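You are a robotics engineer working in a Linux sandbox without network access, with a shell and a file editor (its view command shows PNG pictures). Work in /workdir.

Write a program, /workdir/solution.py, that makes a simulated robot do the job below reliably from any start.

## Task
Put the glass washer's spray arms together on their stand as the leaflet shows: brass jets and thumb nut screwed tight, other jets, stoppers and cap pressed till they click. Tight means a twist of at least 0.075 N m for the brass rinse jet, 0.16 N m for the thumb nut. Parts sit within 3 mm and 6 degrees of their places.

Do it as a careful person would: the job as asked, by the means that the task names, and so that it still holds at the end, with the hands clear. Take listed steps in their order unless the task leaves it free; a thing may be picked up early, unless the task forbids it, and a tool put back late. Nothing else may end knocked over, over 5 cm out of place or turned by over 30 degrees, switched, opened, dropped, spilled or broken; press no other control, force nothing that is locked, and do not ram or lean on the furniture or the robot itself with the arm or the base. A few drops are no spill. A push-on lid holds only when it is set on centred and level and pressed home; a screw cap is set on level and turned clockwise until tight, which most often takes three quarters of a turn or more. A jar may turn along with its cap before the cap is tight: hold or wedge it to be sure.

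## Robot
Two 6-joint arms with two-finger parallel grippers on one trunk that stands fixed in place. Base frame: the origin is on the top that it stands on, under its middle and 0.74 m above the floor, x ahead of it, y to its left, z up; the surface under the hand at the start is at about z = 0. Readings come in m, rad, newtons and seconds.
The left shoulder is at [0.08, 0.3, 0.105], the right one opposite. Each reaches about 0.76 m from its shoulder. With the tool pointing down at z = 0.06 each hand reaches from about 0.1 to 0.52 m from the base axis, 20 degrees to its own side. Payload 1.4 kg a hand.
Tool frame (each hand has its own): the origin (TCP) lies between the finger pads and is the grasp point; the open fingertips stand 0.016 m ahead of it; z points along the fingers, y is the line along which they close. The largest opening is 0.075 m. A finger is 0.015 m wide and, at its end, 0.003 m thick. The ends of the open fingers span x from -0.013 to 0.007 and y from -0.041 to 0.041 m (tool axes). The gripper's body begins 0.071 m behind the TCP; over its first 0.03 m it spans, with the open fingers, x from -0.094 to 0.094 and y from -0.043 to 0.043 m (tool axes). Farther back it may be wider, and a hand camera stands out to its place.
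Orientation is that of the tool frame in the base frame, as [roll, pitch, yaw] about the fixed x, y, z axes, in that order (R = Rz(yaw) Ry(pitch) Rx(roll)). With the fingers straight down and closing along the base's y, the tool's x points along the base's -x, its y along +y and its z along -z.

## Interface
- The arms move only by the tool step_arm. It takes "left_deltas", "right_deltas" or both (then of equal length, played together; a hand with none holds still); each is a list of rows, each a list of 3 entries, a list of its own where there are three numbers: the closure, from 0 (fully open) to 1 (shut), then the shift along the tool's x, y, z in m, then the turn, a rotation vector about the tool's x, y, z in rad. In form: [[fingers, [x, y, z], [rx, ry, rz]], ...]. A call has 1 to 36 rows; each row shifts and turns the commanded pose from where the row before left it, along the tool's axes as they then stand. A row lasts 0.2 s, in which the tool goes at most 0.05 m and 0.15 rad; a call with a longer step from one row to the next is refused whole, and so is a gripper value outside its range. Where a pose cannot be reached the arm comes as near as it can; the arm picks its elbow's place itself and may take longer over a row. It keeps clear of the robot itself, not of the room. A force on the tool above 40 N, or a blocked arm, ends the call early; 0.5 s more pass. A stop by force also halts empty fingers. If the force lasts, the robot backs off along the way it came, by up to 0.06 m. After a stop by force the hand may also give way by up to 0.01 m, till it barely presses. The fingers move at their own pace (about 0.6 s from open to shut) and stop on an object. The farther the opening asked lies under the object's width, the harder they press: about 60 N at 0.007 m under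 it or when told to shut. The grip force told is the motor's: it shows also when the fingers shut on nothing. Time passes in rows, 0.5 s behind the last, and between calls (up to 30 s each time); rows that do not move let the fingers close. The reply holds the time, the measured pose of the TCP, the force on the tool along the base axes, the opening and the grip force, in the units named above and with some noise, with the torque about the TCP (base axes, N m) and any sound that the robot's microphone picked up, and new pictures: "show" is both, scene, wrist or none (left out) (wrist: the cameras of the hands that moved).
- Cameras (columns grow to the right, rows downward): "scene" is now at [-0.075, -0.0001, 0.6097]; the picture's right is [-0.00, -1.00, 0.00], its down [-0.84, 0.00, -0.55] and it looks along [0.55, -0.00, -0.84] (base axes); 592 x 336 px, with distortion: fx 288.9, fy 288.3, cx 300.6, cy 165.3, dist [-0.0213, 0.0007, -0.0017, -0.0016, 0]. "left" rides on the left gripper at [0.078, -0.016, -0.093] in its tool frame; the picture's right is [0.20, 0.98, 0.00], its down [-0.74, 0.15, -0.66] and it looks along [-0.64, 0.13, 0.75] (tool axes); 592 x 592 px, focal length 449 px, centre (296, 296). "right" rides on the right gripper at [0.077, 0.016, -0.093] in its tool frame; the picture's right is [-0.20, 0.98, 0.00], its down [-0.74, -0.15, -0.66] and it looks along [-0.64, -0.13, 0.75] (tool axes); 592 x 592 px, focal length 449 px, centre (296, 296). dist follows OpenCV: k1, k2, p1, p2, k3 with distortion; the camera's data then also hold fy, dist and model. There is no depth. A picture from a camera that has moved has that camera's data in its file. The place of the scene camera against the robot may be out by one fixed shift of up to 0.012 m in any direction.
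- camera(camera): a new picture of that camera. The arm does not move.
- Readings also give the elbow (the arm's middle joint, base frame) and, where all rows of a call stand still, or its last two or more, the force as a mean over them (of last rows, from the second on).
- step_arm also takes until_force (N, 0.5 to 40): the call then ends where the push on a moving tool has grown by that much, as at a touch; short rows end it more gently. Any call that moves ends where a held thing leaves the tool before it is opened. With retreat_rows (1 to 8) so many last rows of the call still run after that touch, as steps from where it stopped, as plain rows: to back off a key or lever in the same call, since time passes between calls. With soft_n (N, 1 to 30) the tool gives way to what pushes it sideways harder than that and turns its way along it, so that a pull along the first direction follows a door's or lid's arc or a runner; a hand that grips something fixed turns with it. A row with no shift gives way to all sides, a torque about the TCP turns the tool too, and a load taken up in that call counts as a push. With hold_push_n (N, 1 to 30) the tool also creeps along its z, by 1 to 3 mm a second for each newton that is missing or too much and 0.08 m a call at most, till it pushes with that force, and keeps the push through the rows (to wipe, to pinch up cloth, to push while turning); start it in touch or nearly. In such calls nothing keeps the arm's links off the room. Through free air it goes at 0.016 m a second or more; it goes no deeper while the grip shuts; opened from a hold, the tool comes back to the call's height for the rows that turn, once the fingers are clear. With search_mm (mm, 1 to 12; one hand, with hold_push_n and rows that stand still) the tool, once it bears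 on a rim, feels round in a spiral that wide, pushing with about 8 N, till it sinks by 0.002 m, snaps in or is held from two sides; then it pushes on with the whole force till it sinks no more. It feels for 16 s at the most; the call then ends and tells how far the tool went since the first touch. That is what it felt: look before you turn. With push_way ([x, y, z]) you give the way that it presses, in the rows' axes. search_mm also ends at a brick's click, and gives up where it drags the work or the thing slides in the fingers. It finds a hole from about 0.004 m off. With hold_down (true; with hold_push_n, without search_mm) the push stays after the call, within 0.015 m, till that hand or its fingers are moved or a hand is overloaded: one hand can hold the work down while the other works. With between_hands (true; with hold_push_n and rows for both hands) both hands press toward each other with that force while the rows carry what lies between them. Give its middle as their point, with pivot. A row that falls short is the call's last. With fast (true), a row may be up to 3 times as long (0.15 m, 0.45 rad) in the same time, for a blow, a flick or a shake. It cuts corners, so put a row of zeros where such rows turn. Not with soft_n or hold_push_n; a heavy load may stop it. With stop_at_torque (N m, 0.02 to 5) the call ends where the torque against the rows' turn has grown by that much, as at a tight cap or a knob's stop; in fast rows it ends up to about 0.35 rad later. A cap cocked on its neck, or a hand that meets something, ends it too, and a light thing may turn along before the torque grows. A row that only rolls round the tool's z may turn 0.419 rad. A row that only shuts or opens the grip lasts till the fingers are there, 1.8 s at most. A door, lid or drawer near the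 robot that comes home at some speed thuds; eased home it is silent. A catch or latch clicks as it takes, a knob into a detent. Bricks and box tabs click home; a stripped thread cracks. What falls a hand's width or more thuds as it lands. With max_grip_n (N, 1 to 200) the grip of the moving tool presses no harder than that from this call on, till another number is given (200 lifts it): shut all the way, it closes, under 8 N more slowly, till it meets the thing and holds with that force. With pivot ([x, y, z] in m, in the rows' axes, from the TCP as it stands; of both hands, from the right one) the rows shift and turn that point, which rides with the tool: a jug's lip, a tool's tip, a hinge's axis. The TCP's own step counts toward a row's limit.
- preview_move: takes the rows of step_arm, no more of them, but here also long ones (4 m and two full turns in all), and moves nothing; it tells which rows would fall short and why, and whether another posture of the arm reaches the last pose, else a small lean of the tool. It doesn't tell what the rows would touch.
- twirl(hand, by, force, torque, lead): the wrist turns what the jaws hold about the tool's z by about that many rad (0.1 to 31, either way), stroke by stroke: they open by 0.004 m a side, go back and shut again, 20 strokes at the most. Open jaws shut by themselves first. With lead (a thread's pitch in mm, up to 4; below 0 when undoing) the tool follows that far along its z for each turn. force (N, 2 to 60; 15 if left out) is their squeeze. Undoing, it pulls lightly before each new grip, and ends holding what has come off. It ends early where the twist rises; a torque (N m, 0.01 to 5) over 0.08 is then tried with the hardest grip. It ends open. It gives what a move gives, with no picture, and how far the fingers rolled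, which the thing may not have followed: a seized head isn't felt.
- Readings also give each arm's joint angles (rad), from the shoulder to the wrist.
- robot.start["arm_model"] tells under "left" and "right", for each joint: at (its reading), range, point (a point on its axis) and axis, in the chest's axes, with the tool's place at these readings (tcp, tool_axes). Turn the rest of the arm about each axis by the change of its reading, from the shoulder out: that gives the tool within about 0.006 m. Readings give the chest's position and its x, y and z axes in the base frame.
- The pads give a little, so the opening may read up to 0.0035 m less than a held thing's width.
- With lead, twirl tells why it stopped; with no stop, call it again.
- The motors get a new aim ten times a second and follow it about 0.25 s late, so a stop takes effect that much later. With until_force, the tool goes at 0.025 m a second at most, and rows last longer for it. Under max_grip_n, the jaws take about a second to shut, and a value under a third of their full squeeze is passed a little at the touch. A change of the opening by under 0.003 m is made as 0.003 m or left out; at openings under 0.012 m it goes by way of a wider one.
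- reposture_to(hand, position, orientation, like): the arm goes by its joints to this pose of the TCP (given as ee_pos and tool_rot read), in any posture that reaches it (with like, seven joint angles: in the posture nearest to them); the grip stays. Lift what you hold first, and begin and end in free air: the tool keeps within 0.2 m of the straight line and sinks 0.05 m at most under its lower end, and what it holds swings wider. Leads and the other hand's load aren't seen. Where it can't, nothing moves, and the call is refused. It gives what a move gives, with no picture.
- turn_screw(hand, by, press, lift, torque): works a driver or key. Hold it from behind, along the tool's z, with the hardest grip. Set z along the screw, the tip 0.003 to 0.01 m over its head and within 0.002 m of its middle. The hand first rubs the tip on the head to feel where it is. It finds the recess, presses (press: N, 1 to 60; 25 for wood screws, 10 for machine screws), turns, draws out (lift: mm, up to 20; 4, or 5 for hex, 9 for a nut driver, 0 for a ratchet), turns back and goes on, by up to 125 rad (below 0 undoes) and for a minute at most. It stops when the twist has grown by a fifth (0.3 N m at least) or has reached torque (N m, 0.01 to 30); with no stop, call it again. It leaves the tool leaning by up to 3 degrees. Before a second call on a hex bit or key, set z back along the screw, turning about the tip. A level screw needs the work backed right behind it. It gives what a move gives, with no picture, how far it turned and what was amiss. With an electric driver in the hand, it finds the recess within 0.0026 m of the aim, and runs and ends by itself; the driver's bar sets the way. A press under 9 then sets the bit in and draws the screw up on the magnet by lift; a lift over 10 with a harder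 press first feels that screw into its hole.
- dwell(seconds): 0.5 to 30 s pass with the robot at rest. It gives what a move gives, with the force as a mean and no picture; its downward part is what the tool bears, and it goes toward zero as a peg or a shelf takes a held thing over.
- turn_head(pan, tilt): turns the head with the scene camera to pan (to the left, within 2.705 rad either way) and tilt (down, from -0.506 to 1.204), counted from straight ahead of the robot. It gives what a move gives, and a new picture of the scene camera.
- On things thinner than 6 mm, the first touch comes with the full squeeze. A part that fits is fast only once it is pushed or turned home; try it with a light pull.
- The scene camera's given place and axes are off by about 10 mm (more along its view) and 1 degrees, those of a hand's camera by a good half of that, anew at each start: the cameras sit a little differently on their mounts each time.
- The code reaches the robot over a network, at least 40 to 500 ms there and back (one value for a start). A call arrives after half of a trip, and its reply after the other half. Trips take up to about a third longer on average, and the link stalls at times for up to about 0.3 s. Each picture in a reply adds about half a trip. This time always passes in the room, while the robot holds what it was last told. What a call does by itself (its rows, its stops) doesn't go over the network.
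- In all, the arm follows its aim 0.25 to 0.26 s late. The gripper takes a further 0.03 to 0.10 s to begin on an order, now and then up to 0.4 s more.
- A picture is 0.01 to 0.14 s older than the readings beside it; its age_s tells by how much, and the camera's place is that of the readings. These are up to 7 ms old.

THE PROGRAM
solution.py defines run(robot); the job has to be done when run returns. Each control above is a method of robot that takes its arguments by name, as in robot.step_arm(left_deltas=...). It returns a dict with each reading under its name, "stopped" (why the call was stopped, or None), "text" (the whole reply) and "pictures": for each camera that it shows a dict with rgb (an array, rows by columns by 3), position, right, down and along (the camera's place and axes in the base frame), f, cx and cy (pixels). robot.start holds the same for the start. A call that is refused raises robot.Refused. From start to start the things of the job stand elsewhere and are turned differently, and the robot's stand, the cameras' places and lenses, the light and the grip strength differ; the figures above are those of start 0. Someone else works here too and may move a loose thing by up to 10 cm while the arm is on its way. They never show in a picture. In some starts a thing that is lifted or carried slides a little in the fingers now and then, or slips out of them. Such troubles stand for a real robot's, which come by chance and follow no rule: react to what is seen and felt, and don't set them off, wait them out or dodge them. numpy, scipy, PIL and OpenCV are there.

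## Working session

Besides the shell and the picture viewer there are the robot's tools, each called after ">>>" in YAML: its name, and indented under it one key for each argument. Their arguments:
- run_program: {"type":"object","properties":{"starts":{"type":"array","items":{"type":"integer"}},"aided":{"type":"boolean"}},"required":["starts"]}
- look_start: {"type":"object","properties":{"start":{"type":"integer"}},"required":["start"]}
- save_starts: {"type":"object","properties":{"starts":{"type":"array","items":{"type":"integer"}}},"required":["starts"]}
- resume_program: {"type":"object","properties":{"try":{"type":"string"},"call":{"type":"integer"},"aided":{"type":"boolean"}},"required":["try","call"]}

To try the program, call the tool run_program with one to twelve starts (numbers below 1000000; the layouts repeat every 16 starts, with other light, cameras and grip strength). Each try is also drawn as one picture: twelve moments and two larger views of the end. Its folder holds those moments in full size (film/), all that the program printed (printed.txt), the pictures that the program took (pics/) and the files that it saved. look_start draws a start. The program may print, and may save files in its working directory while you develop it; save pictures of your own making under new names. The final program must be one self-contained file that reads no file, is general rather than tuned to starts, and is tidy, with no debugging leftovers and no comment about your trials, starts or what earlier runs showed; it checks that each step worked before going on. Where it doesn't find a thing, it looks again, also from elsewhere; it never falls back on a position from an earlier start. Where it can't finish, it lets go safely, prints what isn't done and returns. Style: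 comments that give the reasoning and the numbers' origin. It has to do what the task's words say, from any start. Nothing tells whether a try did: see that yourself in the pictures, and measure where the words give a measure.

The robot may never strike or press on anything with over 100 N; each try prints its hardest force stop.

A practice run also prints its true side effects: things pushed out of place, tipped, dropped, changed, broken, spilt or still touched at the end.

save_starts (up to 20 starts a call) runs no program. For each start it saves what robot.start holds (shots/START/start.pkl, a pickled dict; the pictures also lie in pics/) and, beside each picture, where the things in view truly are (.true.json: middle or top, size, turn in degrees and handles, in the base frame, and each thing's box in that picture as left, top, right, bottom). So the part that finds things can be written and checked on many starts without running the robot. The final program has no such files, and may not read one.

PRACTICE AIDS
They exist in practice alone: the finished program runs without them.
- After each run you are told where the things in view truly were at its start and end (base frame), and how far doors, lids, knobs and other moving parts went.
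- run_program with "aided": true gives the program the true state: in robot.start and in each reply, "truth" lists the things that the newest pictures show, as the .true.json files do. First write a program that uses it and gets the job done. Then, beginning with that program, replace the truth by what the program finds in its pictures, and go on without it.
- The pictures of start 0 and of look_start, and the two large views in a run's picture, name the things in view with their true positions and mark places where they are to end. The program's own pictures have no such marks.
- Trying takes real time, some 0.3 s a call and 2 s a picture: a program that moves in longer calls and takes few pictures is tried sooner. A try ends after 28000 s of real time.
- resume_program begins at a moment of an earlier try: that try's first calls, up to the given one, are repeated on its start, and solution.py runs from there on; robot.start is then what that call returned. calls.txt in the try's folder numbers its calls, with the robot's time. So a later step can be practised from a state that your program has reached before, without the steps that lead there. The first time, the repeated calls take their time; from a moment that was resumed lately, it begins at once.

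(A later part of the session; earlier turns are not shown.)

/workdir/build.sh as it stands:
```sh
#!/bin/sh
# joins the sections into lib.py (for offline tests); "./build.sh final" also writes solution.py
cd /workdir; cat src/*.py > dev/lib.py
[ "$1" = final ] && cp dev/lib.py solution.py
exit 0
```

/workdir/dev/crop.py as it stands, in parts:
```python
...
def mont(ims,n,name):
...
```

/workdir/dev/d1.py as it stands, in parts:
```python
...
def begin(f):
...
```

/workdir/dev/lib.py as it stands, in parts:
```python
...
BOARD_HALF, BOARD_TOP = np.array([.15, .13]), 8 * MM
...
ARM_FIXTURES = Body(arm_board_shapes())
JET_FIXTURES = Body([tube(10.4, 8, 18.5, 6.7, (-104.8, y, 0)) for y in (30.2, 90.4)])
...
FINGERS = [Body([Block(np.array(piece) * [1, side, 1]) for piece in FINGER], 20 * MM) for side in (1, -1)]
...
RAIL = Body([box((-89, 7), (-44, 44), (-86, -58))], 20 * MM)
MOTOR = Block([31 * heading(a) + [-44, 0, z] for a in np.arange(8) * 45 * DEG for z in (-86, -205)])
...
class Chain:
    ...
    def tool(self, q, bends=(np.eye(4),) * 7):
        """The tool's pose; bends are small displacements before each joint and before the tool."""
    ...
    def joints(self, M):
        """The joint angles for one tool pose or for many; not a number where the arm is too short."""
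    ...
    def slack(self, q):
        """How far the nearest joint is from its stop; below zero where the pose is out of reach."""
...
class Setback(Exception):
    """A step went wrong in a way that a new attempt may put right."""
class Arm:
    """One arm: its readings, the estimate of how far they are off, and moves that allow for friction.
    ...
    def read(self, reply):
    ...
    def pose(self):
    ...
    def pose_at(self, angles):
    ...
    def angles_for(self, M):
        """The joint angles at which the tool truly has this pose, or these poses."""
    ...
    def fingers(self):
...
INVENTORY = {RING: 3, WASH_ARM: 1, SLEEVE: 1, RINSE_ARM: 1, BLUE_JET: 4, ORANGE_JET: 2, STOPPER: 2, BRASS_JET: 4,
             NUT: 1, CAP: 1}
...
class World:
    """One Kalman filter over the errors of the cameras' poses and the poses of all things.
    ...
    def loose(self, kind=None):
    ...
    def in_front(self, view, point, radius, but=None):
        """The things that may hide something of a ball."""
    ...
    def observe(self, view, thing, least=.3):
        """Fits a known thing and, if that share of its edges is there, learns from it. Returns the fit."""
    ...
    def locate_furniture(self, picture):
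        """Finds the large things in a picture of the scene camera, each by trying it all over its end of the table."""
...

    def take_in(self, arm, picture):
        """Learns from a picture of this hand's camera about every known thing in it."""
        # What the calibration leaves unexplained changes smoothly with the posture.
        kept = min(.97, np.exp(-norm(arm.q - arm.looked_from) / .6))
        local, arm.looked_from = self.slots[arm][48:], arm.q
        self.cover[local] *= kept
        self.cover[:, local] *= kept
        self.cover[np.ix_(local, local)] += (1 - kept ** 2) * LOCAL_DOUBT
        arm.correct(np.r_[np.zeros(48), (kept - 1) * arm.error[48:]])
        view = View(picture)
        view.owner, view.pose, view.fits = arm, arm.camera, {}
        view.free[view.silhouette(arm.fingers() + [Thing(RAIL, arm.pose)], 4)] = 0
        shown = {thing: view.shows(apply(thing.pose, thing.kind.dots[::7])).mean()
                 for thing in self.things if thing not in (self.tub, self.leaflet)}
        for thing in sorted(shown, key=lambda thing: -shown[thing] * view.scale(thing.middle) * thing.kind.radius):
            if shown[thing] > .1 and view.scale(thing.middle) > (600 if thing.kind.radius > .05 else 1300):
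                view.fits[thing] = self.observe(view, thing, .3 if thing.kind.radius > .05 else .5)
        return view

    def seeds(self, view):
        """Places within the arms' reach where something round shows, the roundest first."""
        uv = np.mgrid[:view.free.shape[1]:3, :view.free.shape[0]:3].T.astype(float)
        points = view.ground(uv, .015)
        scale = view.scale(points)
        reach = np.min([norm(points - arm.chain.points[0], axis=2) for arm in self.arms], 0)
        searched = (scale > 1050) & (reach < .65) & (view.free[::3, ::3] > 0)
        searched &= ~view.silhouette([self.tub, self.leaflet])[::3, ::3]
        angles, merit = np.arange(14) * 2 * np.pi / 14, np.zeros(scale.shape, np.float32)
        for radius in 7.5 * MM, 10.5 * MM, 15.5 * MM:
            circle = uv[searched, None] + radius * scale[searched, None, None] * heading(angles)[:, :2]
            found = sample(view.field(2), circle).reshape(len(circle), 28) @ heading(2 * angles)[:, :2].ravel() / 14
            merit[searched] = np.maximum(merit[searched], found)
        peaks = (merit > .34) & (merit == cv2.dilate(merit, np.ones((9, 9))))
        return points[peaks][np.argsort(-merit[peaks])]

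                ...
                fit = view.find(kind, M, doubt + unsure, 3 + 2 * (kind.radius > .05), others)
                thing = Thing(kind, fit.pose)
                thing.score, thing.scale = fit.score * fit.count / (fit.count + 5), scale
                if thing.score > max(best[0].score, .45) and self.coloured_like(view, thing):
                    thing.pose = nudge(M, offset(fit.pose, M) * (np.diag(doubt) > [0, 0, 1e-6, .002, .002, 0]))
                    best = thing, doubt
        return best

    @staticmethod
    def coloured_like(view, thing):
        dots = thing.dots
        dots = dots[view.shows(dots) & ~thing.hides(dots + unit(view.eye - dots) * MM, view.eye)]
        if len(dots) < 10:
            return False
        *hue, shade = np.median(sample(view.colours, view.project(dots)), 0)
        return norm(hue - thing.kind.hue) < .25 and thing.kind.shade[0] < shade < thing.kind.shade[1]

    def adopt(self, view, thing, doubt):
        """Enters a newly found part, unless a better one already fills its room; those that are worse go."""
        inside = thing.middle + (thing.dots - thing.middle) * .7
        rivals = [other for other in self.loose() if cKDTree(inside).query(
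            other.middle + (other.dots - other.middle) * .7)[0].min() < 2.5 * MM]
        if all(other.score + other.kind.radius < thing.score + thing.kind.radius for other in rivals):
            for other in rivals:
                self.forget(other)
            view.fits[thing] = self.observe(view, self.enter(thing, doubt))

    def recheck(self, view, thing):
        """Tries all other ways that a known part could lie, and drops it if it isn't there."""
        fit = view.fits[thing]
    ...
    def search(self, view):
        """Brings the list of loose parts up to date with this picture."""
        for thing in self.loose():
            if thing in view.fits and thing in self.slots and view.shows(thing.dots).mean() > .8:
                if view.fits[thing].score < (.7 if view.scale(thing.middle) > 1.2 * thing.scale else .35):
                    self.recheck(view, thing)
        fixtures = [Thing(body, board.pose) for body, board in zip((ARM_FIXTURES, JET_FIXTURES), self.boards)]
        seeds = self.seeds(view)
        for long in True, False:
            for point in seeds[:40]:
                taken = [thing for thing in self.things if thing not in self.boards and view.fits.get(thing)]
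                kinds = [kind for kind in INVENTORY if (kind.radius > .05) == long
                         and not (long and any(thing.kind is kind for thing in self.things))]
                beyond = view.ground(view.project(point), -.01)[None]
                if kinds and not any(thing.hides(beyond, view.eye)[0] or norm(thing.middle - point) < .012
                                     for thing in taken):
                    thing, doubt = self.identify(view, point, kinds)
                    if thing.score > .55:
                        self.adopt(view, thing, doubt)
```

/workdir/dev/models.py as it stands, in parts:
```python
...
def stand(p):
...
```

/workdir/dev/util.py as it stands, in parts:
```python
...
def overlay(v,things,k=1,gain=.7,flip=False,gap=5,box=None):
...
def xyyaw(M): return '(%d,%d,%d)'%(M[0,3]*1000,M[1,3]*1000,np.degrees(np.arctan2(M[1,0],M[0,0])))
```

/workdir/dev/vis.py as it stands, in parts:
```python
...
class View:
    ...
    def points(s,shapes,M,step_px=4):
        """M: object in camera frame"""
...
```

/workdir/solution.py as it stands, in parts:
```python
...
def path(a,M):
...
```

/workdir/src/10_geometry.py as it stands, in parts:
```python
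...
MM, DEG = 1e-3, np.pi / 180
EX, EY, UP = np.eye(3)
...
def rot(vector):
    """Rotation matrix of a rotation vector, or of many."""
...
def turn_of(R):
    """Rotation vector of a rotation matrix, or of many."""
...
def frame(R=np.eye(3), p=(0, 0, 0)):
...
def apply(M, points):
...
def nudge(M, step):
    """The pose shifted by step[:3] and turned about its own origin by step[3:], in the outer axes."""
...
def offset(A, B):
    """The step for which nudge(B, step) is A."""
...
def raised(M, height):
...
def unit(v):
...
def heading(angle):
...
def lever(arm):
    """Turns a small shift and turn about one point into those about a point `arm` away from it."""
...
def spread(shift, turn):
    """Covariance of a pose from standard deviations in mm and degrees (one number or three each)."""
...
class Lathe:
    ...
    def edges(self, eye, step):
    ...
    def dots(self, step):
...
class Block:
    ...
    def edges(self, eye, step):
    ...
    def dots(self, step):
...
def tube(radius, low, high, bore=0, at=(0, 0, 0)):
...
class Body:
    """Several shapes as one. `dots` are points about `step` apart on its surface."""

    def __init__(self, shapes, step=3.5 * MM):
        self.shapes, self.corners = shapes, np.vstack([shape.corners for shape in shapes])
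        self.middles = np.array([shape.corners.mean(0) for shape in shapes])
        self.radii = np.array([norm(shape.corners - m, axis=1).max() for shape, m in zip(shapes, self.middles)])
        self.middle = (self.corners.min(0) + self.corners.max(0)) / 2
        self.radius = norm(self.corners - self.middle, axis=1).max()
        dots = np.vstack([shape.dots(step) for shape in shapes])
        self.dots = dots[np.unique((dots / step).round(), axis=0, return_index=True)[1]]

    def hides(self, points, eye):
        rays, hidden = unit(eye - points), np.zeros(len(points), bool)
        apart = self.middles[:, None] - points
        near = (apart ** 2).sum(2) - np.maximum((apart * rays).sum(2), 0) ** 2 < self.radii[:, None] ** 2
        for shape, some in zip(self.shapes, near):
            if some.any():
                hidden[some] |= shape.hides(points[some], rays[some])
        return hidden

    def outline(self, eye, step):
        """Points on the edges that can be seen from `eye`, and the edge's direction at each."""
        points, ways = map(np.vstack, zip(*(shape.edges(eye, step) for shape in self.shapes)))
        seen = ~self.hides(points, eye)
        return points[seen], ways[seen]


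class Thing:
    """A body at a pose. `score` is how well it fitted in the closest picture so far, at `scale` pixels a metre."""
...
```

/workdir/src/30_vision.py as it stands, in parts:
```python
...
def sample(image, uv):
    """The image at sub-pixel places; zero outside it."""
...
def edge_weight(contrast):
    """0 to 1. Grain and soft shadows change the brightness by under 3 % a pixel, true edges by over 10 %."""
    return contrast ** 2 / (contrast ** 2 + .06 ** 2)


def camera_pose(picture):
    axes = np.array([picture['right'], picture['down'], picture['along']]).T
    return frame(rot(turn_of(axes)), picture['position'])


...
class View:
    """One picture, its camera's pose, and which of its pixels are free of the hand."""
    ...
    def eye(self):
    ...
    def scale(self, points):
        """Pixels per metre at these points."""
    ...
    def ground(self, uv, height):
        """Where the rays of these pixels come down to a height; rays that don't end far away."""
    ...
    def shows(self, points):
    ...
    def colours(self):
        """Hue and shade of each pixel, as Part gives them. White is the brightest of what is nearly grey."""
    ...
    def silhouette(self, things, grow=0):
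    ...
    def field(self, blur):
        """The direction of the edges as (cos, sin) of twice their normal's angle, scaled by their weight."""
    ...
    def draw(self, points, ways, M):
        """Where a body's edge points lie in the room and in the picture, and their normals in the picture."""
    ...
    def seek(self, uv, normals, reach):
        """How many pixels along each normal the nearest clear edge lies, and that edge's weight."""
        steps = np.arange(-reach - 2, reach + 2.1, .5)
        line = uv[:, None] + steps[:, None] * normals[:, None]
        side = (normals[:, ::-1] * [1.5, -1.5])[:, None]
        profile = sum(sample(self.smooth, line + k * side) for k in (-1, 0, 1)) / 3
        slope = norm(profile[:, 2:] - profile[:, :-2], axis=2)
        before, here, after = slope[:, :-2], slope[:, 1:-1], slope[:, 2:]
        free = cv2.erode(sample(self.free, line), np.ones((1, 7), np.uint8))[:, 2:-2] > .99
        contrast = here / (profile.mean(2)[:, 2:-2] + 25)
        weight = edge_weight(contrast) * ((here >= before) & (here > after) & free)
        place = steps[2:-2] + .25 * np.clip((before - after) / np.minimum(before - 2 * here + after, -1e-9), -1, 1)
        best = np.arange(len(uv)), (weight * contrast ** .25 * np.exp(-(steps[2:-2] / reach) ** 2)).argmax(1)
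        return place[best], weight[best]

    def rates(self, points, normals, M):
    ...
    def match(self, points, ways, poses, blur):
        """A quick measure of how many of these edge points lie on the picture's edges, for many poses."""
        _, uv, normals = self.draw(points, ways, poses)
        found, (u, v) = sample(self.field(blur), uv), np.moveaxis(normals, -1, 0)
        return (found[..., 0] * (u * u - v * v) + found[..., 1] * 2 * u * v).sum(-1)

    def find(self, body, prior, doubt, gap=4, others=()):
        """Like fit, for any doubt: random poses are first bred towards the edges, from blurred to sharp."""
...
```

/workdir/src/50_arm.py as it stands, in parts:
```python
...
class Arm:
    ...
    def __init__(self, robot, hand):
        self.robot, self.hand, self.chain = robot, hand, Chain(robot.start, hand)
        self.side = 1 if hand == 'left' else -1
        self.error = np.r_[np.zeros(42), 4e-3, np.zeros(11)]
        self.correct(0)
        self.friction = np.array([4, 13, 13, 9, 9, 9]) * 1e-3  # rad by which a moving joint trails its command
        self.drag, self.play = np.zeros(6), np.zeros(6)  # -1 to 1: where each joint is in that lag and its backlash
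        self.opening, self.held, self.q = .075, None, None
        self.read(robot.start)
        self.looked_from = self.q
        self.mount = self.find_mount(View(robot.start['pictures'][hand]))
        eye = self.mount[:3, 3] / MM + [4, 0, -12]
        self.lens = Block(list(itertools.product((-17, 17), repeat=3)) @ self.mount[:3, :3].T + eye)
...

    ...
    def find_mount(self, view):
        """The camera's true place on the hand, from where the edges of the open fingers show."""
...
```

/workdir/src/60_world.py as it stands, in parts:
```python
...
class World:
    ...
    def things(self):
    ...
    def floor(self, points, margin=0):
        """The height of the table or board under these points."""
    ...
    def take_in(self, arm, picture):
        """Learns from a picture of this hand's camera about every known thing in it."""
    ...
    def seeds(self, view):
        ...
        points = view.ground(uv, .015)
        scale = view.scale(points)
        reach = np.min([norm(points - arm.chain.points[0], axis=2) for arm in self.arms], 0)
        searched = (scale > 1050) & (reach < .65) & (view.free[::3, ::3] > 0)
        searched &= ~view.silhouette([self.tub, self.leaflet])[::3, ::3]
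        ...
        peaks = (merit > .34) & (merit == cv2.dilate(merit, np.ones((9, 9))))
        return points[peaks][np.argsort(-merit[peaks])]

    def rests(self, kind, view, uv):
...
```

```bash
cd /workdir && python3 - <<'E'
s=open('src/30_vision.py').read()
s=s.replace('''        return place[best], weight[best]
''','''        found = sample(self.field(0), uv + place[best][:, None] * normals)
        return place[best], weight[best] * np.clip(agreement(unit(found), normals), 0, 1) ** 2
''')
s=s.replace('''        found, (u, v) = sample(self.field(blur), uv), np.moveaxis(normals, -1, 0)
        return (found[..., 0] * (u * u - v * v) + found[..., 1] * 2 * u * v).sum(-1)
''','''        return agreement(sample(self.field(blur), uv), normals).sum(-1)
''')
s=s.replace('''def camera_pose(''','''def agreement(field, normals):
    """From 1 where the edge field runs as the normals say to -1 where it crosses them."""
    u, v = np.moveaxis(normals, -1, 0)
    return field[..., 0] * (u * u - v * v) + field[..., 1] * 2 * u * v


def camera_pose(''')
open('src/30_vision.py','w').write(s)
s=open('src/60_world.py').read()
s=s.replace("(scale > 1050) & (reach < .65)","(scale > 1150) & (reach < .62)")
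s=s.replace('''        return points[peaks][np.argsort(-merit[peaks])]
''','''        # A part lies on the bare table or a board; round patches of cloths and of the room have none about them.
        hue, shade = norm(view.colours[::3, ::3, :2], axis=2), view.colours[::3, ::3, 2]
        bare = ((hue < .12) & (shade > -.8) | (self.floor(view.ground(uv, 0)) > 0)).astype(np.float32)
        circle = uv[peaks, None] + .022 * scale[peaks, None, None] * heading(angles)[:, :2]
        free = sample(view.free, circle)
        peaks[peaks] = (sample(bare, circle / 3) * free).sum(1) > .55 * free.sum(1)
        return points[peaks][np.argsort(-merit[peaks])]
''')
open('src/60_world.py','w').write(s)
E
./build.sh; cat > tmp/t.py <<'E'
import sys;sys.path.insert(0,'dev')
from d1 import *
st,arms,w,pics=begin(sys.argv[1]);out=[]
print([xyyaw(t.pose) for t in w.things])
R=[p for p in pics if p[1]=='right'];Lf=[p for p in pics if p[1]=='left']
for i,h,r in (R[4::-1]+R[5:])[:8]:
    a=arms[h];a.read(r);p0=a.camera;v=w.take_in(a,r['pictures'][h])
    print(st,i,h,offset(a.camera,p0)*([1000]*3+[57]*3),['%.2f/%d'%(f.score,f.count) for f in v.fits.values()],[xyyaw(t.pose) for t in w.things[:3]])
    out.append(overlay(v,list(v.fits),.8,flip=True))
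mont(out,4,'tmp/m1.png')
E
python3 tmp/t.py runs/010_start9/log.pkl
```

```text
['(344,-97,90)', '(339,267,1)', '(345,-391,1)', '(304,547,1)', '(519,-41,0)']
9 5 right [ 5.35  2.92 -3.94  2.37 -0.16 -1.62] ['0.34/149', '0.12/207'] ['(341,-98,90)', '(337,266,1)', '(343,-391,1)']
9 4 right [-0.01  0.01  0.01 -0.01  0.    0.  ] ['0.28/161'] ['(341,-98,90)', '(337,266,1)', '(343,-391,1)']
9 3 right [ 2.89  7.21  7.32 -1.6  -1.74 -2.33] ['0.55/283', '0.39/47'] ['(341,-93,90)', '(339,271,1)', '(342,-386,0)']
9 2 right [ 6.77  1.08  0.12 -0.84 -0.07  0.64] ['0.77/72'] ['(344,-87,90)', '(342,277,1)', '(344,-380,0)']
9 1 right [-0.03  0.09 -0.04  0.02 -0.01 -0.03] [] ['(344,-87,90)', '(342,277,1)', '(344,-380,0)']
9 6 right [ 3.12 -4.01  8.37 -0.03 -1.    0.51] ['0.36/101'] ['(341,-91,90)', '(339,273,1)', '(341,-384,0)']
9 7 right [-0.7   4.2  -7.72 -0.64 -0.45 -0.08] ['0.45/130'] ['(340,-94,90)', '(339,270,0)', '(340,-387,0)']
9 9 right [ 0.06 -0.28  0.13 -0.03  0.03 -0.02] ['0.03/137'] ['(340,-94,90)', '(339,270,0)', '(340,-387,0)']
```

View /workdir/tmp/m1.png

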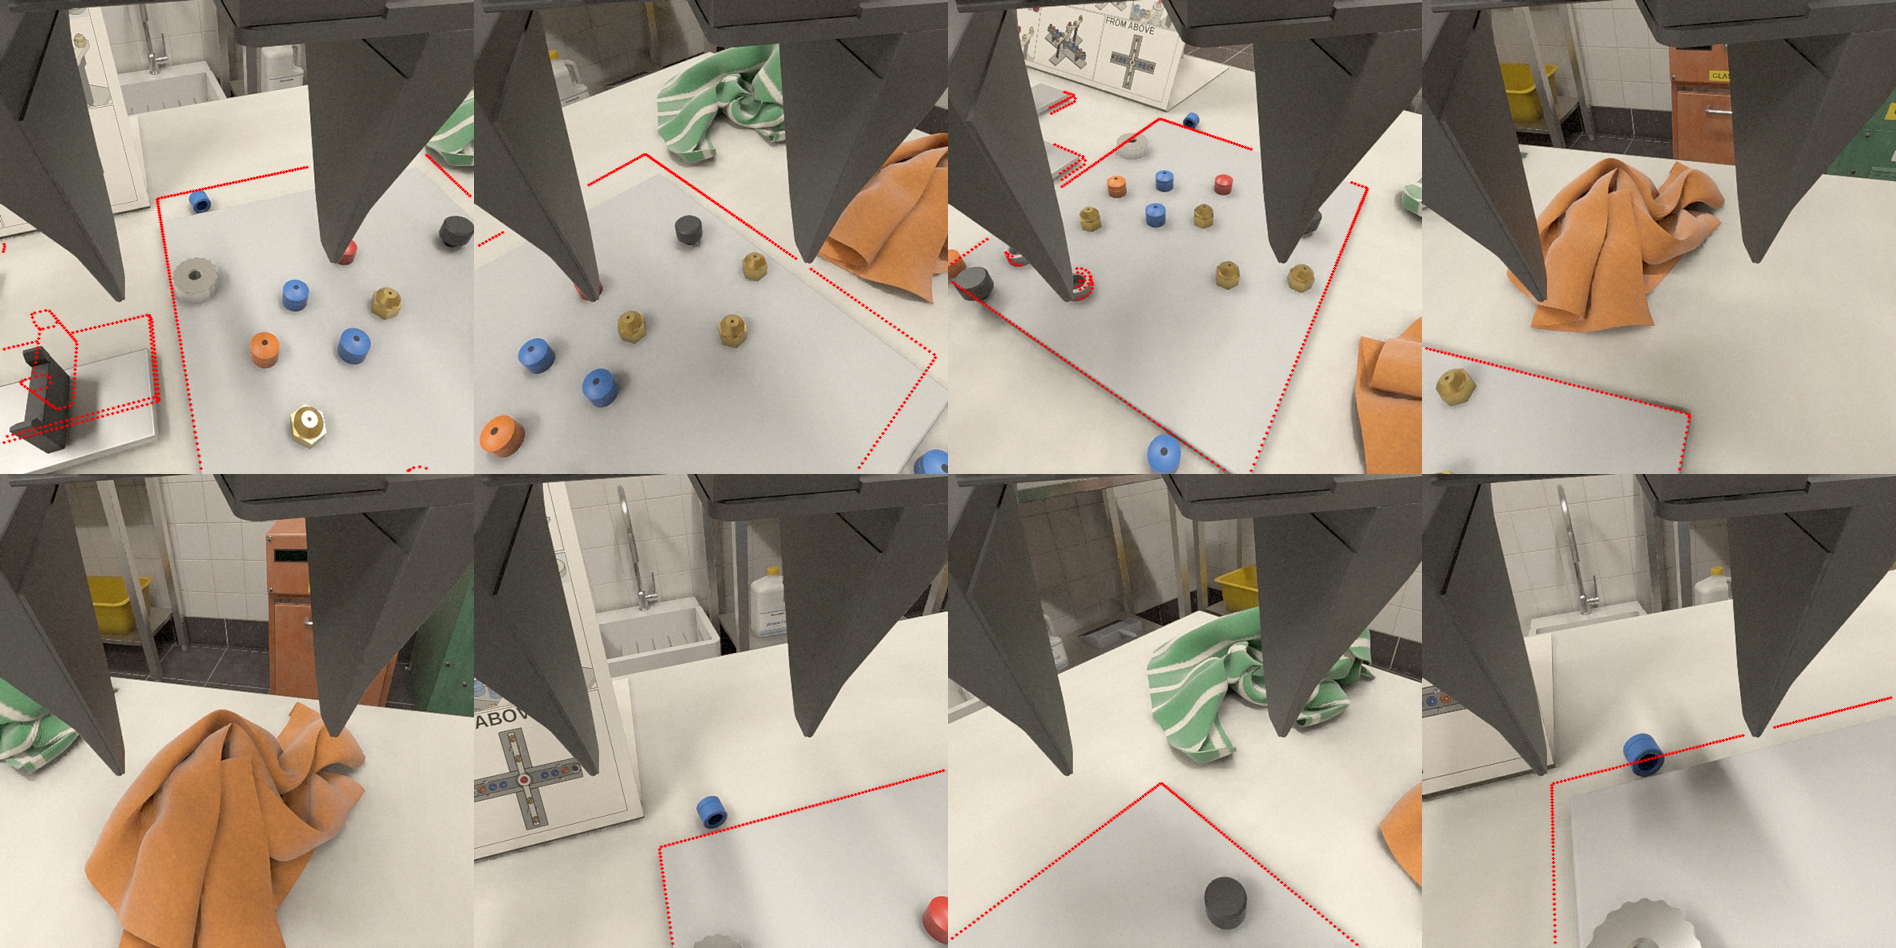

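```bash
cd /workdir && python3 - <<'E'
s=open('src/30_vision.py').read()
s=s.replace("contrast ** 2 + .06 ** 2","contrast ** 2 + .045 ** 2")
open('src/30_vision.py','w').write(s)
s=open('src/10_geometry.py').read()
s=s.replace('''        self.dots = dots[np.unique((dots / step).round(), axis=0, return_index=True)[1]]
''','''        self.dots, self.few_dots = (dots[np.unique((dots / cell).round(), axis=0, return_index=True)[1]]
                                    for cell in (step, 9 * MM))
''').replace("`dots` are points about `step` apart on its surface.","`dots` are points about `step` apart on its surface, `few_dots` some of them.")
open('src/10_geometry.py','w').write(s)
s=open('src/50_arm.py').read()
s+='''
    def call(self, control, **arguments):
        self.read(getattr(self.robot, control)(**arguments))
        return self.reply

    def play_rows(self, steps, **options):
        """Plays steps given as poses in the tool's axes. Returns why they ended early, if they did."""
        closure = float(np.clip(1 - self.opening / .075, 0, 1))
        rows = [[closure, step[:3, 3].tolist(), turn_of(step[:3, :3]).tolist()] for step in steps]
        for first in range(0, len(rows), 36):
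            reply = self.call('step_arm', **{self.hand + '_deltas': rows[first:first + 36]}, **options)
            short = [key for key in reply if 'out of reach' in key]
            if reply['stopped'] or short:
                self.drag = np.zeros(6)
                return reply['stopped'] or short[0]

    def steps_along(self, path, pace):
        """Rows that lead through a list of joint angles at `pace` metres a row, and the joints' lag after them.

        The joints stick until their command is some way ahead, so each is commanded that much farther in
        the direction it is going.
        """
        aims, drag = [self.q + self.friction * self.drag], self.drag
        for before, after in zip([self.angles, *path], path):
            moving = np.abs(after - before) > 1e-4
            drag = np.where(moving, np.sign(after - before), drag)
            aims.append(np.where(moving, after + (self.friction + self.error[42:48]) * drag, aims[-1]))
        poses = self.chain.tool(np.array(aims))
        moves = norm(offset(poses[1:], poses[:-1]).reshape(-1, 2, 3), axis=2)
        rows = np.r_[0, np.cumsum(np.maximum(moves[:, 0] / pace, moves[:, 1] / np.minimum(.135, 5 * pace)) + 1e-6)]
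        times = np.linspace(0, rows[-1], int(rows[-1]) + 2)
        poses = self.chain.tool(np.array([np.interp(times, rows, joint) for joint in np.transpose(aims)]).T)
        return list(inv(poses[:-1]) @ poses[1:]), drag

    def follow(self, path, pace=.015, still=0, **options):
        steps, self.drag = self.steps_along(path, pace)
        return self.play_rows(steps + [np.eye(4)] * still, **options)

    def line(self, goal):
        """Joint angles along the straight way to a pose."""
        way = offset(goal, self.pose)
        return self.angles_for(nudge(self.pose, np.outer(np.linspace(0, 1, int(norm(way[:3]) / .01) + 2)[1:], way)))

    def move(self, goal, **options):
        path = self.line(goal)
        if self.chain.slack(path).min() < .012:
            raise Setback('a pose is out of reach')
        trouble = self.follow(path, **options)
        if trouble:
            raise Setback(trouble)

    def settle(self, goal, point, tolerance, tries=4):
        """Brings a point of the tool to where it would be at the goal. Only the three large joints move."""
        for _ in range(tries):
            miss = apply(goal, point) - apply(self.pose, point)
            if norm(miss / tolerance) < 1:
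                return True
            rates = (lever(self.pose[:3, :3] @ point) @ self.chain.rates(self.q)[1])[:3, :3]
            change = np.linalg.solve(rates, miss)
            change[norm(rates * change / np.reshape(tolerance, (-1, 1)), axis=0) < .4] = 0
            self.follow([self.angles + np.r_[change, 0, 0, 0]], still=1)
        return norm((apply(goal, point) - apply(self.pose, point)) / tolerance) < 1

    def set_opening(self, opening, **options):
        self.opening = opening
        self.play_rows([np.eye(4)], **options)

    def picture(self):
        self.play_rows([np.eye(4)], show='none')
        return self.robot.camera(camera=self.hand)['pictures'][self.hand]

    def gaps(self, poses, opening, points, floor, load=None):
        """For each tool pose, how far the hand and its load keep from these points, and from the floor.

        The pieces far from the finger tips are less well placed, so they count as a little larger.
        """
        pieces = [(shape, frame(p=side * opening / 2 * EY), margin) for finger, side in zip(FINGERS, (1, -1))
                  for shape, margin in zip(finger.shapes, (0, 1.5 * MM, 4 * MM))]
        pieces += [(shape, np.eye(4), 4 * MM) for shape in (RAIL.shapes[0], MOTOR, self.lens, self.rod)]
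        if load:
            pieces.append((load.kind.hull, load.pose, 0))
        local = ((points - poses[:, None, :3, 3]) @ poses[:, :3, :3]).astype(np.float32).transpose(2, 0, 1).copy()
        gap, height = np.full(len(poses), 30 * MM), np.full(len(poses), 1.)
        for shape, M, margin in pieces:
            corners = apply(M, shape.corners)
            placed = apply(poses, corners)
            height = np.minimum(height, (placed[..., 2] - floor(placed, .01 * (margin > 0) + .003)).min(1) - margin)
            near = np.ones(local.shape[1:], bool)
            for axis, low, high in zip(local, corners.min(0) - 25 * MM, corners.max(0) + 25 * MM):
                near &= (axis > low) & (axis < high)
            planes = shape.planes @ inv(M)
            np.minimum.at(gap, near.nonzero()[0], (planes[:, :3] @ local[:, near] + planes[:, 3:]).max(0) - margin)
        return gap, height


'''
open('src/50_arm.py','w').write(s)
s=open('src/60_world.py').read()
s=s.replace('''    def take_in(''','''    def obstacles(self, around, but=(), detail=.05):
        """Points on all that a hand working about these places could meet; they lie closer near the first."""
        around = np.reshape(around, (-1, 3))
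        things = [thing for thing in self.things if thing not in (*but, *self.boards)] + self.fixtures() + ROBOT
        points = []
        for thing in things:
            few = apply(thing.pose, thing.kind.few_dots)
            points.append(few)
            if norm(few - around[0], axis=1).min() < detail:
                points.append(thing.dots[norm(thing.dots - around[0], axis=1) < detail])
        points = np.vstack(points)
        return points[(points[:, 2] > 3 * MM) & (cKDTree(around).query(points)[0] < .25)]

    def fixtures(self):
        return [Thing(body, board.pose) for body, board in zip((ARM_FIXTURES, JET_FIXTURES), self.boards)]

    def take_in(''')
s=s.replace('''        fixtures = [Thing(body, board.pose) for body, board in zip((ARM_FIXTURES, JET_FIXTURES), self.boards)]
''','')
s=s.replace('''        view.free[view.silhouette(arm.fingers() + [Thing(RAIL, arm.pose)], 4)] = 0
''','''        hand = arm.fingers() + [Thing(RAIL, arm.pose)]
        if arm.held:
            self.check_hold(view, arm)
            hand.append(Thing(arm.held.kind, arm.pose @ arm.held.pose))
        view.free[view.silhouette(hand, 4)] = 0
        view.fields.clear()
''')
s=s.replace('''    def seeds(''','''    @staticmethod
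    def check_hold(view, arm):
        """Measures how the held part sits between the pads, where it may have slid or tipped since the last look."""
        held, turn = arm.held, np.kron(np.eye(2), arm.pose[:3, :3])
        fits = []
        for slide in spread((.3, .05, .3), (.2, 1, .2)), spread((3, .2, 3), (1, 8, 1)):
            doubt = turn @ (held.doubt + slide) @ turn.T
            fit = view.find(held.kind, arm.pose @ held.pose, doubt, 3 + 2 * (held.kind.radius > .05), arm.fingers())
            fits.append((fit.score - .06 * len(fits), fit, doubt))
        held.score, fit, doubt = max(fits, key=lambda entry: entry[0])
        if held.score > .3:
            held.pose, held.doubt = inv(arm.pose) @ fit.pose, turn.T @ inv(inv(doubt) + fit.info / 4) @ turn

    def seeds(''')
s=s.replace("self.observe(view, thing, .3 if thing.kind.radius > .05 else .5)","self.observe(view, thing, .4 if thing.kind.radius > .05 else .5)")
open('src/60_world.py','w').write(s)
s=open('src/20_things.py').read()
s=s.rstrip()+'''
ROBOT = [Thing(Body([tube(radius, 0, top)], 12 * MM), frame(p=at))  # the head's post and the arms' feet
         for radius, top, at in ((60, 400, (0, 0, 0)), (50, 150, (.06, .3, 0)), (50, 150, (.06, -.3, 0)))]


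'''
open('src/20_things.py','w').write(s)
E
cat > src/70_hands.py <<'E'
# ---------------------------------------------------------------- looking, reaching and grasping

DOWN = np.diag([-1., 1, -1])
PAD = np.array([1.5, 0, 11]) * MM  # the middle of the pads, 5 mm short of their tips
LEANS = np.arange(-170, 181, 10) * DEG
SPINS = np.arange(24) * 15 * DEG
ROOM = 10 * MM  # by which the fingers open wider than a part


def attitude(yaw, lean):
    """The tool's axes: straight down, leant so that the camera sinks, and turned about the upright."""
    return rot(np.multiply.outer(yaw, UP)) @ rot(np.multiply.outer(lean, -EY)) @ DOWN


def holds(kind):
    """Each lean and grip height for this kind of part, and the tool's poses on the part for them at each spin."""
    leans, grips = np.array(list(itertools.product(LEANS, kind.grips))).T
    R = attitude(SPINS, leans[:, None])
    return leans, grips, frame(R, grips[:, None, None] * UP - R @ PAD)


class Hands:
    """Both arms at work in the world: safe travel, search, and picking and putting parts."""

    def __init__(self, robot):
        self.robot, self.arms = robot, [Arm(robot, hand) for hand in ('right', 'left')]
        self.world, self.busy = World(self.arms), None

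    def look(self, arm, search=False):
        view = self.world.take_in(arm, arm.picture())
        if search:
            self.world.search(view)
        return view

    @staticmethod
    def parked(arm):
        """High, and turned out to its own side, where it is in the way of neither hand nor scene camera."""
        return np.array([-1.05, .05, 1.3, 1.25, np.pi / 2, 0])

    def begin(self):
        """Finds the furniture, and calibrates each arm on the stand, which has the clearest edges."""
        for arm in self.arms:
            high = arm.angles - [0, .3, 0, 0, 0, 0]
            arm.follow(np.vstack([np.linspace(arm.angles, high, 8), np.linspace(high, self.parked(arm), 30)]), .04)
        self.world.locate_furniture(self.robot.turn_head(pan=0, tilt=.88)['pictures']['scene'])
        for arm in self.arms[::-1]:
            away = self.world.stand.pose[:3, 3] - arm.chain.points[0]
            for short, swing, roll in (.05, 0, 0), (.09, -.2 * arm.side, -.7 * arm.side), (.02, .15 * arm.side, 0):
                azimuth = np.arctan2(away[1], away[0]) + swing
                place = arm.chain.points[0] * [1, 1, 0] + (norm(away[:2]) - short) * heading(azimuth) + .19 * UP
                poses = frame(rot(np.outer(np.arange(10, 50, 5) * DEG, np.cross(heading(azimuth), UP)))
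                              @ attitude(azimuth + roll, 0), place)
                self.travel(arm, poses[np.argmax(arm.chain.slack(arm.angles_for(poses)) > .1)])
                self.look(arm)

    def travel(self, arm, goal, opening=None):
        """Goes to a pose, or to joint angles, by the shortest of some ever higher ways that is clear."""
        if self.busy not in (None, arm):
            other, self.busy = self.busy, None
            self.travel(other, self.parked(other) + [.6 + .45 * other.side, 0, 0, 0, 0, 0])
        self.busy = arm
        end = arm.angles_for(goal) if goal.ndim > 1 else goal
        if arm.chain.slack(end) < .012:
            raise Setback('a pose is out of reach')
        points = self.world.obstacles(arm.pose_at(np.linspace(arm.angles, end, 9))[:, :3, 3], detail=0)

        def upwards(q, height):
            path = arm.angles_for(raised(arm.pose_at(q), np.arange(0, height + 1e-6, .01)))
            return np.vstack([q, path[np.cumprod(arm.chain.slack(path) > .03) > 0][1:]])

        ways = []
        for rise, fall, swing in itertools.product((0, .04, .1), (0, .04, .1), (0, .12, .25, .4, .6)):
            out, back = upwards(arm.angles, rise), upwards(end, fall)[::-1]
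            share = np.linspace(0, 1, 26)[1:-1, None]
            middle = out[-1] + (back[0] - out[-1]) * (3 - 2 * share) * share ** 2
            middle[:, 1] -= swing * np.sin(np.pi * share[:, 0]) ** .7  # the shoulder lifts the whole arm
            ways.append((rise + fall + .6 * swing, np.vstack([out, middle, back])[1:]))
        best = None
        for length, path in sorted(ways, key=lambda way: way[0]):
            poses = arm.pose_at(np.vstack([arm.angles, path]))
            gap = np.minimum(*arm.gaps(poses, max(arm.width, opening or 0), points, self.world.floor, arm.held))
            gone = np.r_[0, np.cumsum(norm(np.diff(poses[:, :3, 3], axis=0), axis=1))]
            wanted = np.minimum(20 * MM, np.minimum(gap[0] + .1 * gone, gap[-1] + .1 * (gone[-1] - gone)) - 2 * MM)
            lack = max(0, (wanted - gap).max())
            if best is None or lack < best[0]:
                best = lack, path, gap
            if not lack:
                break
        lack, path, gap = best
        if lack and gap[1:-1].min() < min(0, gap[0], gap[-1]) - 2 * MM:
            raise Setback('no way is clear')
        arm.opening = arm.opening if opening is None else opening
        trouble = arm.follow(path, np.clip(1.6 * np.minimum(gap[1:], gap[:-1]), .014, .044))
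        if trouble:
            raise Setback(trouble)

    def explore(self, found, near=None, looks=24):
        """Looks over the table until found() holds, each time from where most is to be seen that wasn't yet."""
        world = self.world
        cells = np.mgrid[-.05:.66:.02, -.8:.5:.02, .01:.02].reshape(3, -1).T
        if near is None:
            apart = np.min([norm(np.maximum(np.abs(cells - board.pose[:3, 3])[:, :2] - BOARD_HALF, 0), axis=1)
                            for board in world.boards], 0)
        else:
            apart = norm(cells - near, axis=1)
        worth = 1 / (1 + (apart / .06) ** 4)
        worth[cKDTree(world.obstacles(cells, world.loose() + [world.stand], 0)).query(cells)[0] < .02] *= .05
        options = []
        for arm in self.arms:
            azimuth, (radius, lean), roll = zip(*itertools.product(
                np.arange(-90, 91, 15) * DEG, ((.2, 0), (.26, 0), (.32, 5), (.39, 14), (.46, 24)), (0, -1.7, 1.7)))[0:3] \
                if False else (None, (None, None), None)
            grid = np.array([(azimuth * DEG, *reach, roll) for azimuth in range(-90, 91, 15) for roll in (0, -1.7, 1.7)
                             for reach in ((.2, 0), (.26, 0), (.32, .1), (.39, .25), (.46, .45))])
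            azimuth, radius, lean, roll = grid.T
            poses = frame(rot(lean[:, None] * np.cross(heading(azimuth), UP)) @ attitude(azimuth + roll, 0),
                          arm.chain.points[0] * [1, 1, 0] + radius[:, None] * heading(azimuth) + .14 * UP)
            q = arm.angles_for(poses)
            gap = arm.gaps(poses, .075, world.obstacles(poses[:, :3, 3], detail=0), world.floor)[0]
            view = View(self.robot.start['pictures'][arm.hand])
            view.pose = arm.camera
            view.free[view.silhouette([Thing(body, arm.pose @ frame(p=side * .0375 * EY))
                                       for body, side in zip(FINGERS, (1, -1))] + [Thing(RAIL, arm.pose)], 22)] = 0
            view.free[:22] = view.free[-22:] = view.free[:, :22] = view.free[:, -22:] = 0
            for k in np.flatnonzero((arm.chain.slack(q) > .06) & (gap > .02)):
                view.pose = poses[k] @ arm.mount
                options.append((arm, q[k], view.shows(cells) & (view.scale(cells) > 1350)))
        for _ in range(looks):
            if found():
                return True
            k = np.argmax([worth @ seen / (2 + norm((q - arm.angles) * [1.5, 1, 1, 0, 1, 1]) + 3 * (arm is not self.busy))
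                           for arm, q, seen in options])
            arm, q, seen = options.pop(k)
            try:
                self.travel(arm, q, .075)
            except Setback:
                continue
            self.look(arm, search=True)
            worth[seen] *= .06
        return found()
E
python3 - <<'E'
s=open('/workdir/src/70_hands.py').read()
a=s.index("            azimuth, (radius, lean), roll = zip(");b=s.index("            grid = np.array([(azimuth")
open('/workdir/src/70_hands.py','w').write(s[:a]+s[b:]+'\n\n')
E
cat > dev/tail.py <<'E'
# ---- development only
import pickle,io,time,os,sys,traceback
np.set_printoptions(suppress=True,linewidth=200,precision=2)
G=globals()
class Pk(pickle.Pickler):
    def persistent_id(s,o):
        if isinstance(o,Rec): return 'robot'
        if isinstance(o,(type,Body)):
            for n,x in G.items():
                if x is o and (isinstance(o,Body) or o.__module__==Body.__module__): return n
class Un(pickle.Unpickler):
    def persistent_load(s,n): return REC if n=='robot' else G[n]
class Rec:
    def __init__(s,robot): s.robot,s.start,s.Refused,s.n,s.log,s.t=robot,robot.start,robot.Refused,0,[],0
    def __getattr__(s,n):
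        def f(**k):
            r=getattr(s.robot,n)(**k);s.n+=1;s.t=r.get('time',s.t);s.log.append((n,k,r))
            if r.get('stopped'): say('STOPPED',n,r['stopped'])
            for key in r:
                if 'sound' in key or 'out of reach' in key: say('  >>',key,r[key])
            return r
        return f
def say(*a): print('[%d %.0fs c%.0f]'%(REC.n,REC.t,time.process_time()),*a,file=LOG,flush=True)
def save(job,name):
    with open('ck_%d_%s.pkl'%(REC.n,name.replace(' ','_')),'wb') as f: Pk(f).dump((job,REC.n,REC.start))
def load(path):
    job,REC.n,REC.start=Un(open(path,'rb')).load();return job
def overlay(v,things,k=1,gap=5):
    im=cv2.resize((255*(v.rgb[:,:,::-1]/255.)**.75).astype(np.uint8),None,fx=k,fy=k,interpolation=cv2.INTER_CUBIC)
    for t,col,oth in things:
        for p in v.draw(*v.edges(t.kind,t.pose,gap,oth),t.pose)[1]: cv2.circle(im,tuple((((p+.5)*k-.5)*8).astype(int)),7,col,-1,cv2.LINE_AA,3)
    return np.ascontiguousarray(im[::-1,::-1])
def nm(t): return getattr(t.kind,'name',None) or [n for n,x in G.items() if x is t.kind][0]
def desc(t): return '%s(%d,%d,%d t%d s%.2f)'%(nm(t),*t.middle*1000,np.degrees(np.arccos(np.clip(t.pose[2,2],-1,1))),t.score)
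SC=np.array([1000]*3+[57.3]*3)
_look=Hands.look
def look(self,arm,search=False):
    p0=arm.pose_at(arm.angles);a0=arm.angles;before=set(self.world.things);v=_look(self,arm,search);w=self.world
    o='look %s d=%s'%(arm.hand[0],(offset(arm.pose_at(a0),p0)*SC).round(1))+' '+' '.join('%s:%.2f'%(nm(t)[:5],f.score) for t,f in v.fits.items() if f.count and t.kind.radius>.05)
    if arm.held: h=arm.held;o+=' HELD %.2f p%s ax%s'%(h.score,(h.pose[:3,3]*1000).round(1),(h.pose[:3,2]).round(3))
    o+=''.join(' +'+desc(t) for t in w.things if t not in before)+''.join(' -'+desc(t) for t in before if t not in w.slots)
    say(o);free=v.free;v.free=np.ones_like(free)
    L=[(t,(0,255,0) if isinstance(t.kind,Part) else (0,0,255),w.in_front(v,t.middle,t.kind.radius,t)+arm.fingers()) for t in v.fits if t in w.slots]
    if arm.held: L.append((Thing(arm.held.kind,arm.pose@arm.held.pose),(0,255,255),arm.fingers()))
    im=overlay(v,L,1.5);v.free=free;cv2.putText(im,str(REC.n),(5,25),0,.9,(0,255,255),2);cv2.imwrite('v%03d.jpg'%REC.n,im);return v
Hands.look=look
def run(robot):
    global REC,LOG
    REC=Rec(robot);LOG=open('log.txt','w')
    try: experiment(REC)
    except Exception: traceback.print_exc(file=LOG);traceback.print_exc(limit=-2)
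    finally:
        say('end');pickle.dump((REC.start,REC.log),open('log.pkl','wb'))
E
cat > build.sh <<'E'
#!/bin/sh
# ./build.sh: lib.py only; ./build.sh dev: solution.py = sections + dev/tail.py + dev/exp.py; ./build.sh final: sections only
cd /workdir; cat src/*.py > dev/lib.py
[ "$1" = final ] && cp dev/lib.py solution.py
[ "$1" = dev ] && cat dev/lib.py dev/tail.py dev/exp.py > solution.py
python3 -m py_compile dev/lib.py solution.py
E
cat > dev/exp.py <<'E'
def experiment(robot):
    job=Hands(robot);w=job.world;job.begin();say([desc(t) for t in w.things]);save(job,'begun')
    job.explore(lambda:all(len(w.loose(k))>=n for k,n in INVENTORY.items()),looks=16);save(job,'surveyed')
    say(' '.join(desc(t) for t in w.things))
E
./build.sh dev
cat > dev/fake.py <<'E'
# kinematic stand-in for the robot, to catch plain errors before a real run
import sys,os,pickle;os.makedirs('/workdir/tmp/fk',exist_ok=True);os.chdir('/workdir/tmp/fk');src=open('/workdir/solution.py').read();exec(compile(src,'solution.py','exec'))
class R:
    class Refused(Exception): pass
    def __init__(s,st):
        s.start=pickle.load(open(f'/workdir/shots/{st}/start.pkl','rb'));s.r=dict(s.start);s.r.pop('pictures')
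    def step_arm(s,**k):
        for h in('left','right'):
            for c,p,w in k.get(h+'_deltas',[]):
                assert norm(p)<=.05 and norm(w)<=.15,(p,w)
                M=frame(Rotation.from_euler('xyz',s.r[h+'_tool_rot']).as_matrix(),s.r[h+'_ee_pos'])@frame(rot(w),p)
                s.r[h+'_ee_pos']=M[:3,3];s.r[h+'_tool_rot']=Rotation.from_matrix(M[:3,:3]).as_euler('xyz');s.r[h+'_width']=.075*(1-c);s.r['time']+=.2
        s.r['time']+=.5;return dict(s.r)
    def camera(s,camera): return {'pictures':s.start['pictures']}
    def turn_head(s,**k): return {'pictures':s.start['pictures']}
run(R(int(sys.argv[1])));print(open('log.txt').read()[-2500:])
E
python3 dev/fake.py 0 | cut -c1-200
```

```text
[6 11s c8] look l d=[0. 0. 0. 0. 0. 0.] STAND:0.08 JET_B:0.12
[9 13s c9] look l d=[0. 0. 0. 0. 0. 0.] STAND:0.15 JET_B:0.11
[12 16s c10] look l d=[0. 0. 0. 0. 0. 0.] STAND:0.11 JET_B:0.12
[16 22s c11] look r d=[0. 0. 0. 0. 0. 0.] STAND:0.05 ARM_B:0.03
[19 25s c12] look r d=[0. 0. 0. 0. 0. 0.] STAND:0.09 ARM_B:0.05
[22 28s c13] look r d=[0. 0. 0. 0. 0. 0.] STAND:0.06 JET_B:0.17
[22 28s c13] ['STAND(333,-101,73 t0 s0.56)', 'ARM_BOARD(329,261,12 t0 s0.46)', 'JET_BOARD(331,-395,9 t0 s0.46)', 'TUB(291,546,42 t0 s0.39)', 'LEAFLET(576,-84,132 t0 s0.61)']
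[25 30s c17] look r d=[  3.1 -12.6   0.4  -0.   -0.1  -1.5] JET_B:0.34 STAND:0.45
[28 32s c18] look r d=[ 0.  0. -0. -0.  0.  0.] JET_B:0.10
[31 34s c20] look r d=[ 0.  0. -0. -0.  0.  0.] JET_B:0.04
[35 38s c26] look l d=[ -2.6  -7.2 -12.4   4.6   1.   -0.8] ARM_B:0.19 +thumb nut(262,185,23 t97 s0.73)
[38 40s c32] look l d=[-0.3 -6.7  0.3  2.7 -0.2 -0.7] ARM_B:0.07 +stopper(342,291,18 t23 s0.58) +thumb nut(341,174,23 t94 s0.89)
[41 43s c37] look l d=[-0.1  0.   0.1 -0.  -0.  -0. ] ARM_B:0.04 -thumb nut(262,186,23 t94 s0.73)
[44 46s c42] look l d=[ 3.7  7.6  2.6 -2.1  3.9  1.5] ARM_B:0.11 +thumb nut(306,338,24 t85 s0.86)
[47 48s c45] look l d=[ 0.1  5.9 -0.6 -2.1  1.7  0.5] ARM_B:0.18 wash :0.74 +wash arm(445,219,34 t5 s0.73) +thumb nut(309,334,24 t86 s0.63) -stopper(340,292,18 t24 s0.58) -thumb nut(306,338,24 t85 s0.
[50 54s c48] look l d=[-0.   0.  -0.2 -0.   0.1 -0. ] JET_B:0.07 STAND:0.09
[54 60s c50] look r d=[-0.  0. -0. -0. -0.  0.] JET_B:0.10
[57 64s c52] look r d=[ 0. -0. -0.  0.  0.  0.] JET_B:0.10
[60 67s c55] look r d=[ 0.  0.  0. -0.  0.  0.] JET_B:0.05
[63 70s c56] look r d=[ 0.  0.  0. -0.  0.  0.] STAND:0.13
[66 72s c58] look r d=[-0.  0.  0. -0. -0.  0.] ARM_B:0.04 wash :0.08 -thumb nut(309,334,24 t86 s0.63) -thumb nut(341,175,23 t94 s0.89)
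[69 74s c60] look r d=[ 0.  0.  0. -0. -0.  0.] ARM_B:0.06 STAND:0.07
[72 77s c64] look r d=[ 0.  0. -0. -0.  0.  0.] JET_B:0.14 STAND:0.06
[72 77s c64] STAND(331,-96,73 t0 s0.56) ARM_BOARD(327,266,12 t0 s0.46) JET_BOARD(329,-391,9 t0 s0.46) TUB(289,550,42 t0 s0.39) LEAFLET(574,-80,132 t0 s0.61) wash arm(445,219,34 t5 s0.73)
[72 77s c64] end
```

```bash
cd /workdir && python3 - <<'E'
s=open('src/50_arm.py').read()
s=s.replace('''        self.play_rows([np.eye(4)], show='none')
        return self.robot.camera(camera=self.hand)['pictures'][self.hand]
''','''        """A new picture. The joints may have crept since the last reading; its camera's place tells how far."""
        picture = self.robot.camera(camera=self.hand)['pictures'][self.hand]
        self.q = self.chain.joints(camera_pose(picture) @ inv(self.told_mount))
        return picture
''')
s=s.replace('''        self.mount = self.find_mount(View(robot.start['pictures'][hand]))
''','''        view = View(robot.start['pictures'][hand])
        self.told_mount, self.mount = inv(self.chain.tool(self.q)) @ view.pose, self.find_mount(view)
''')
open('src/50_arm.py','w').write(s)
E
./build.sh dev
```

```text
(no output)
```

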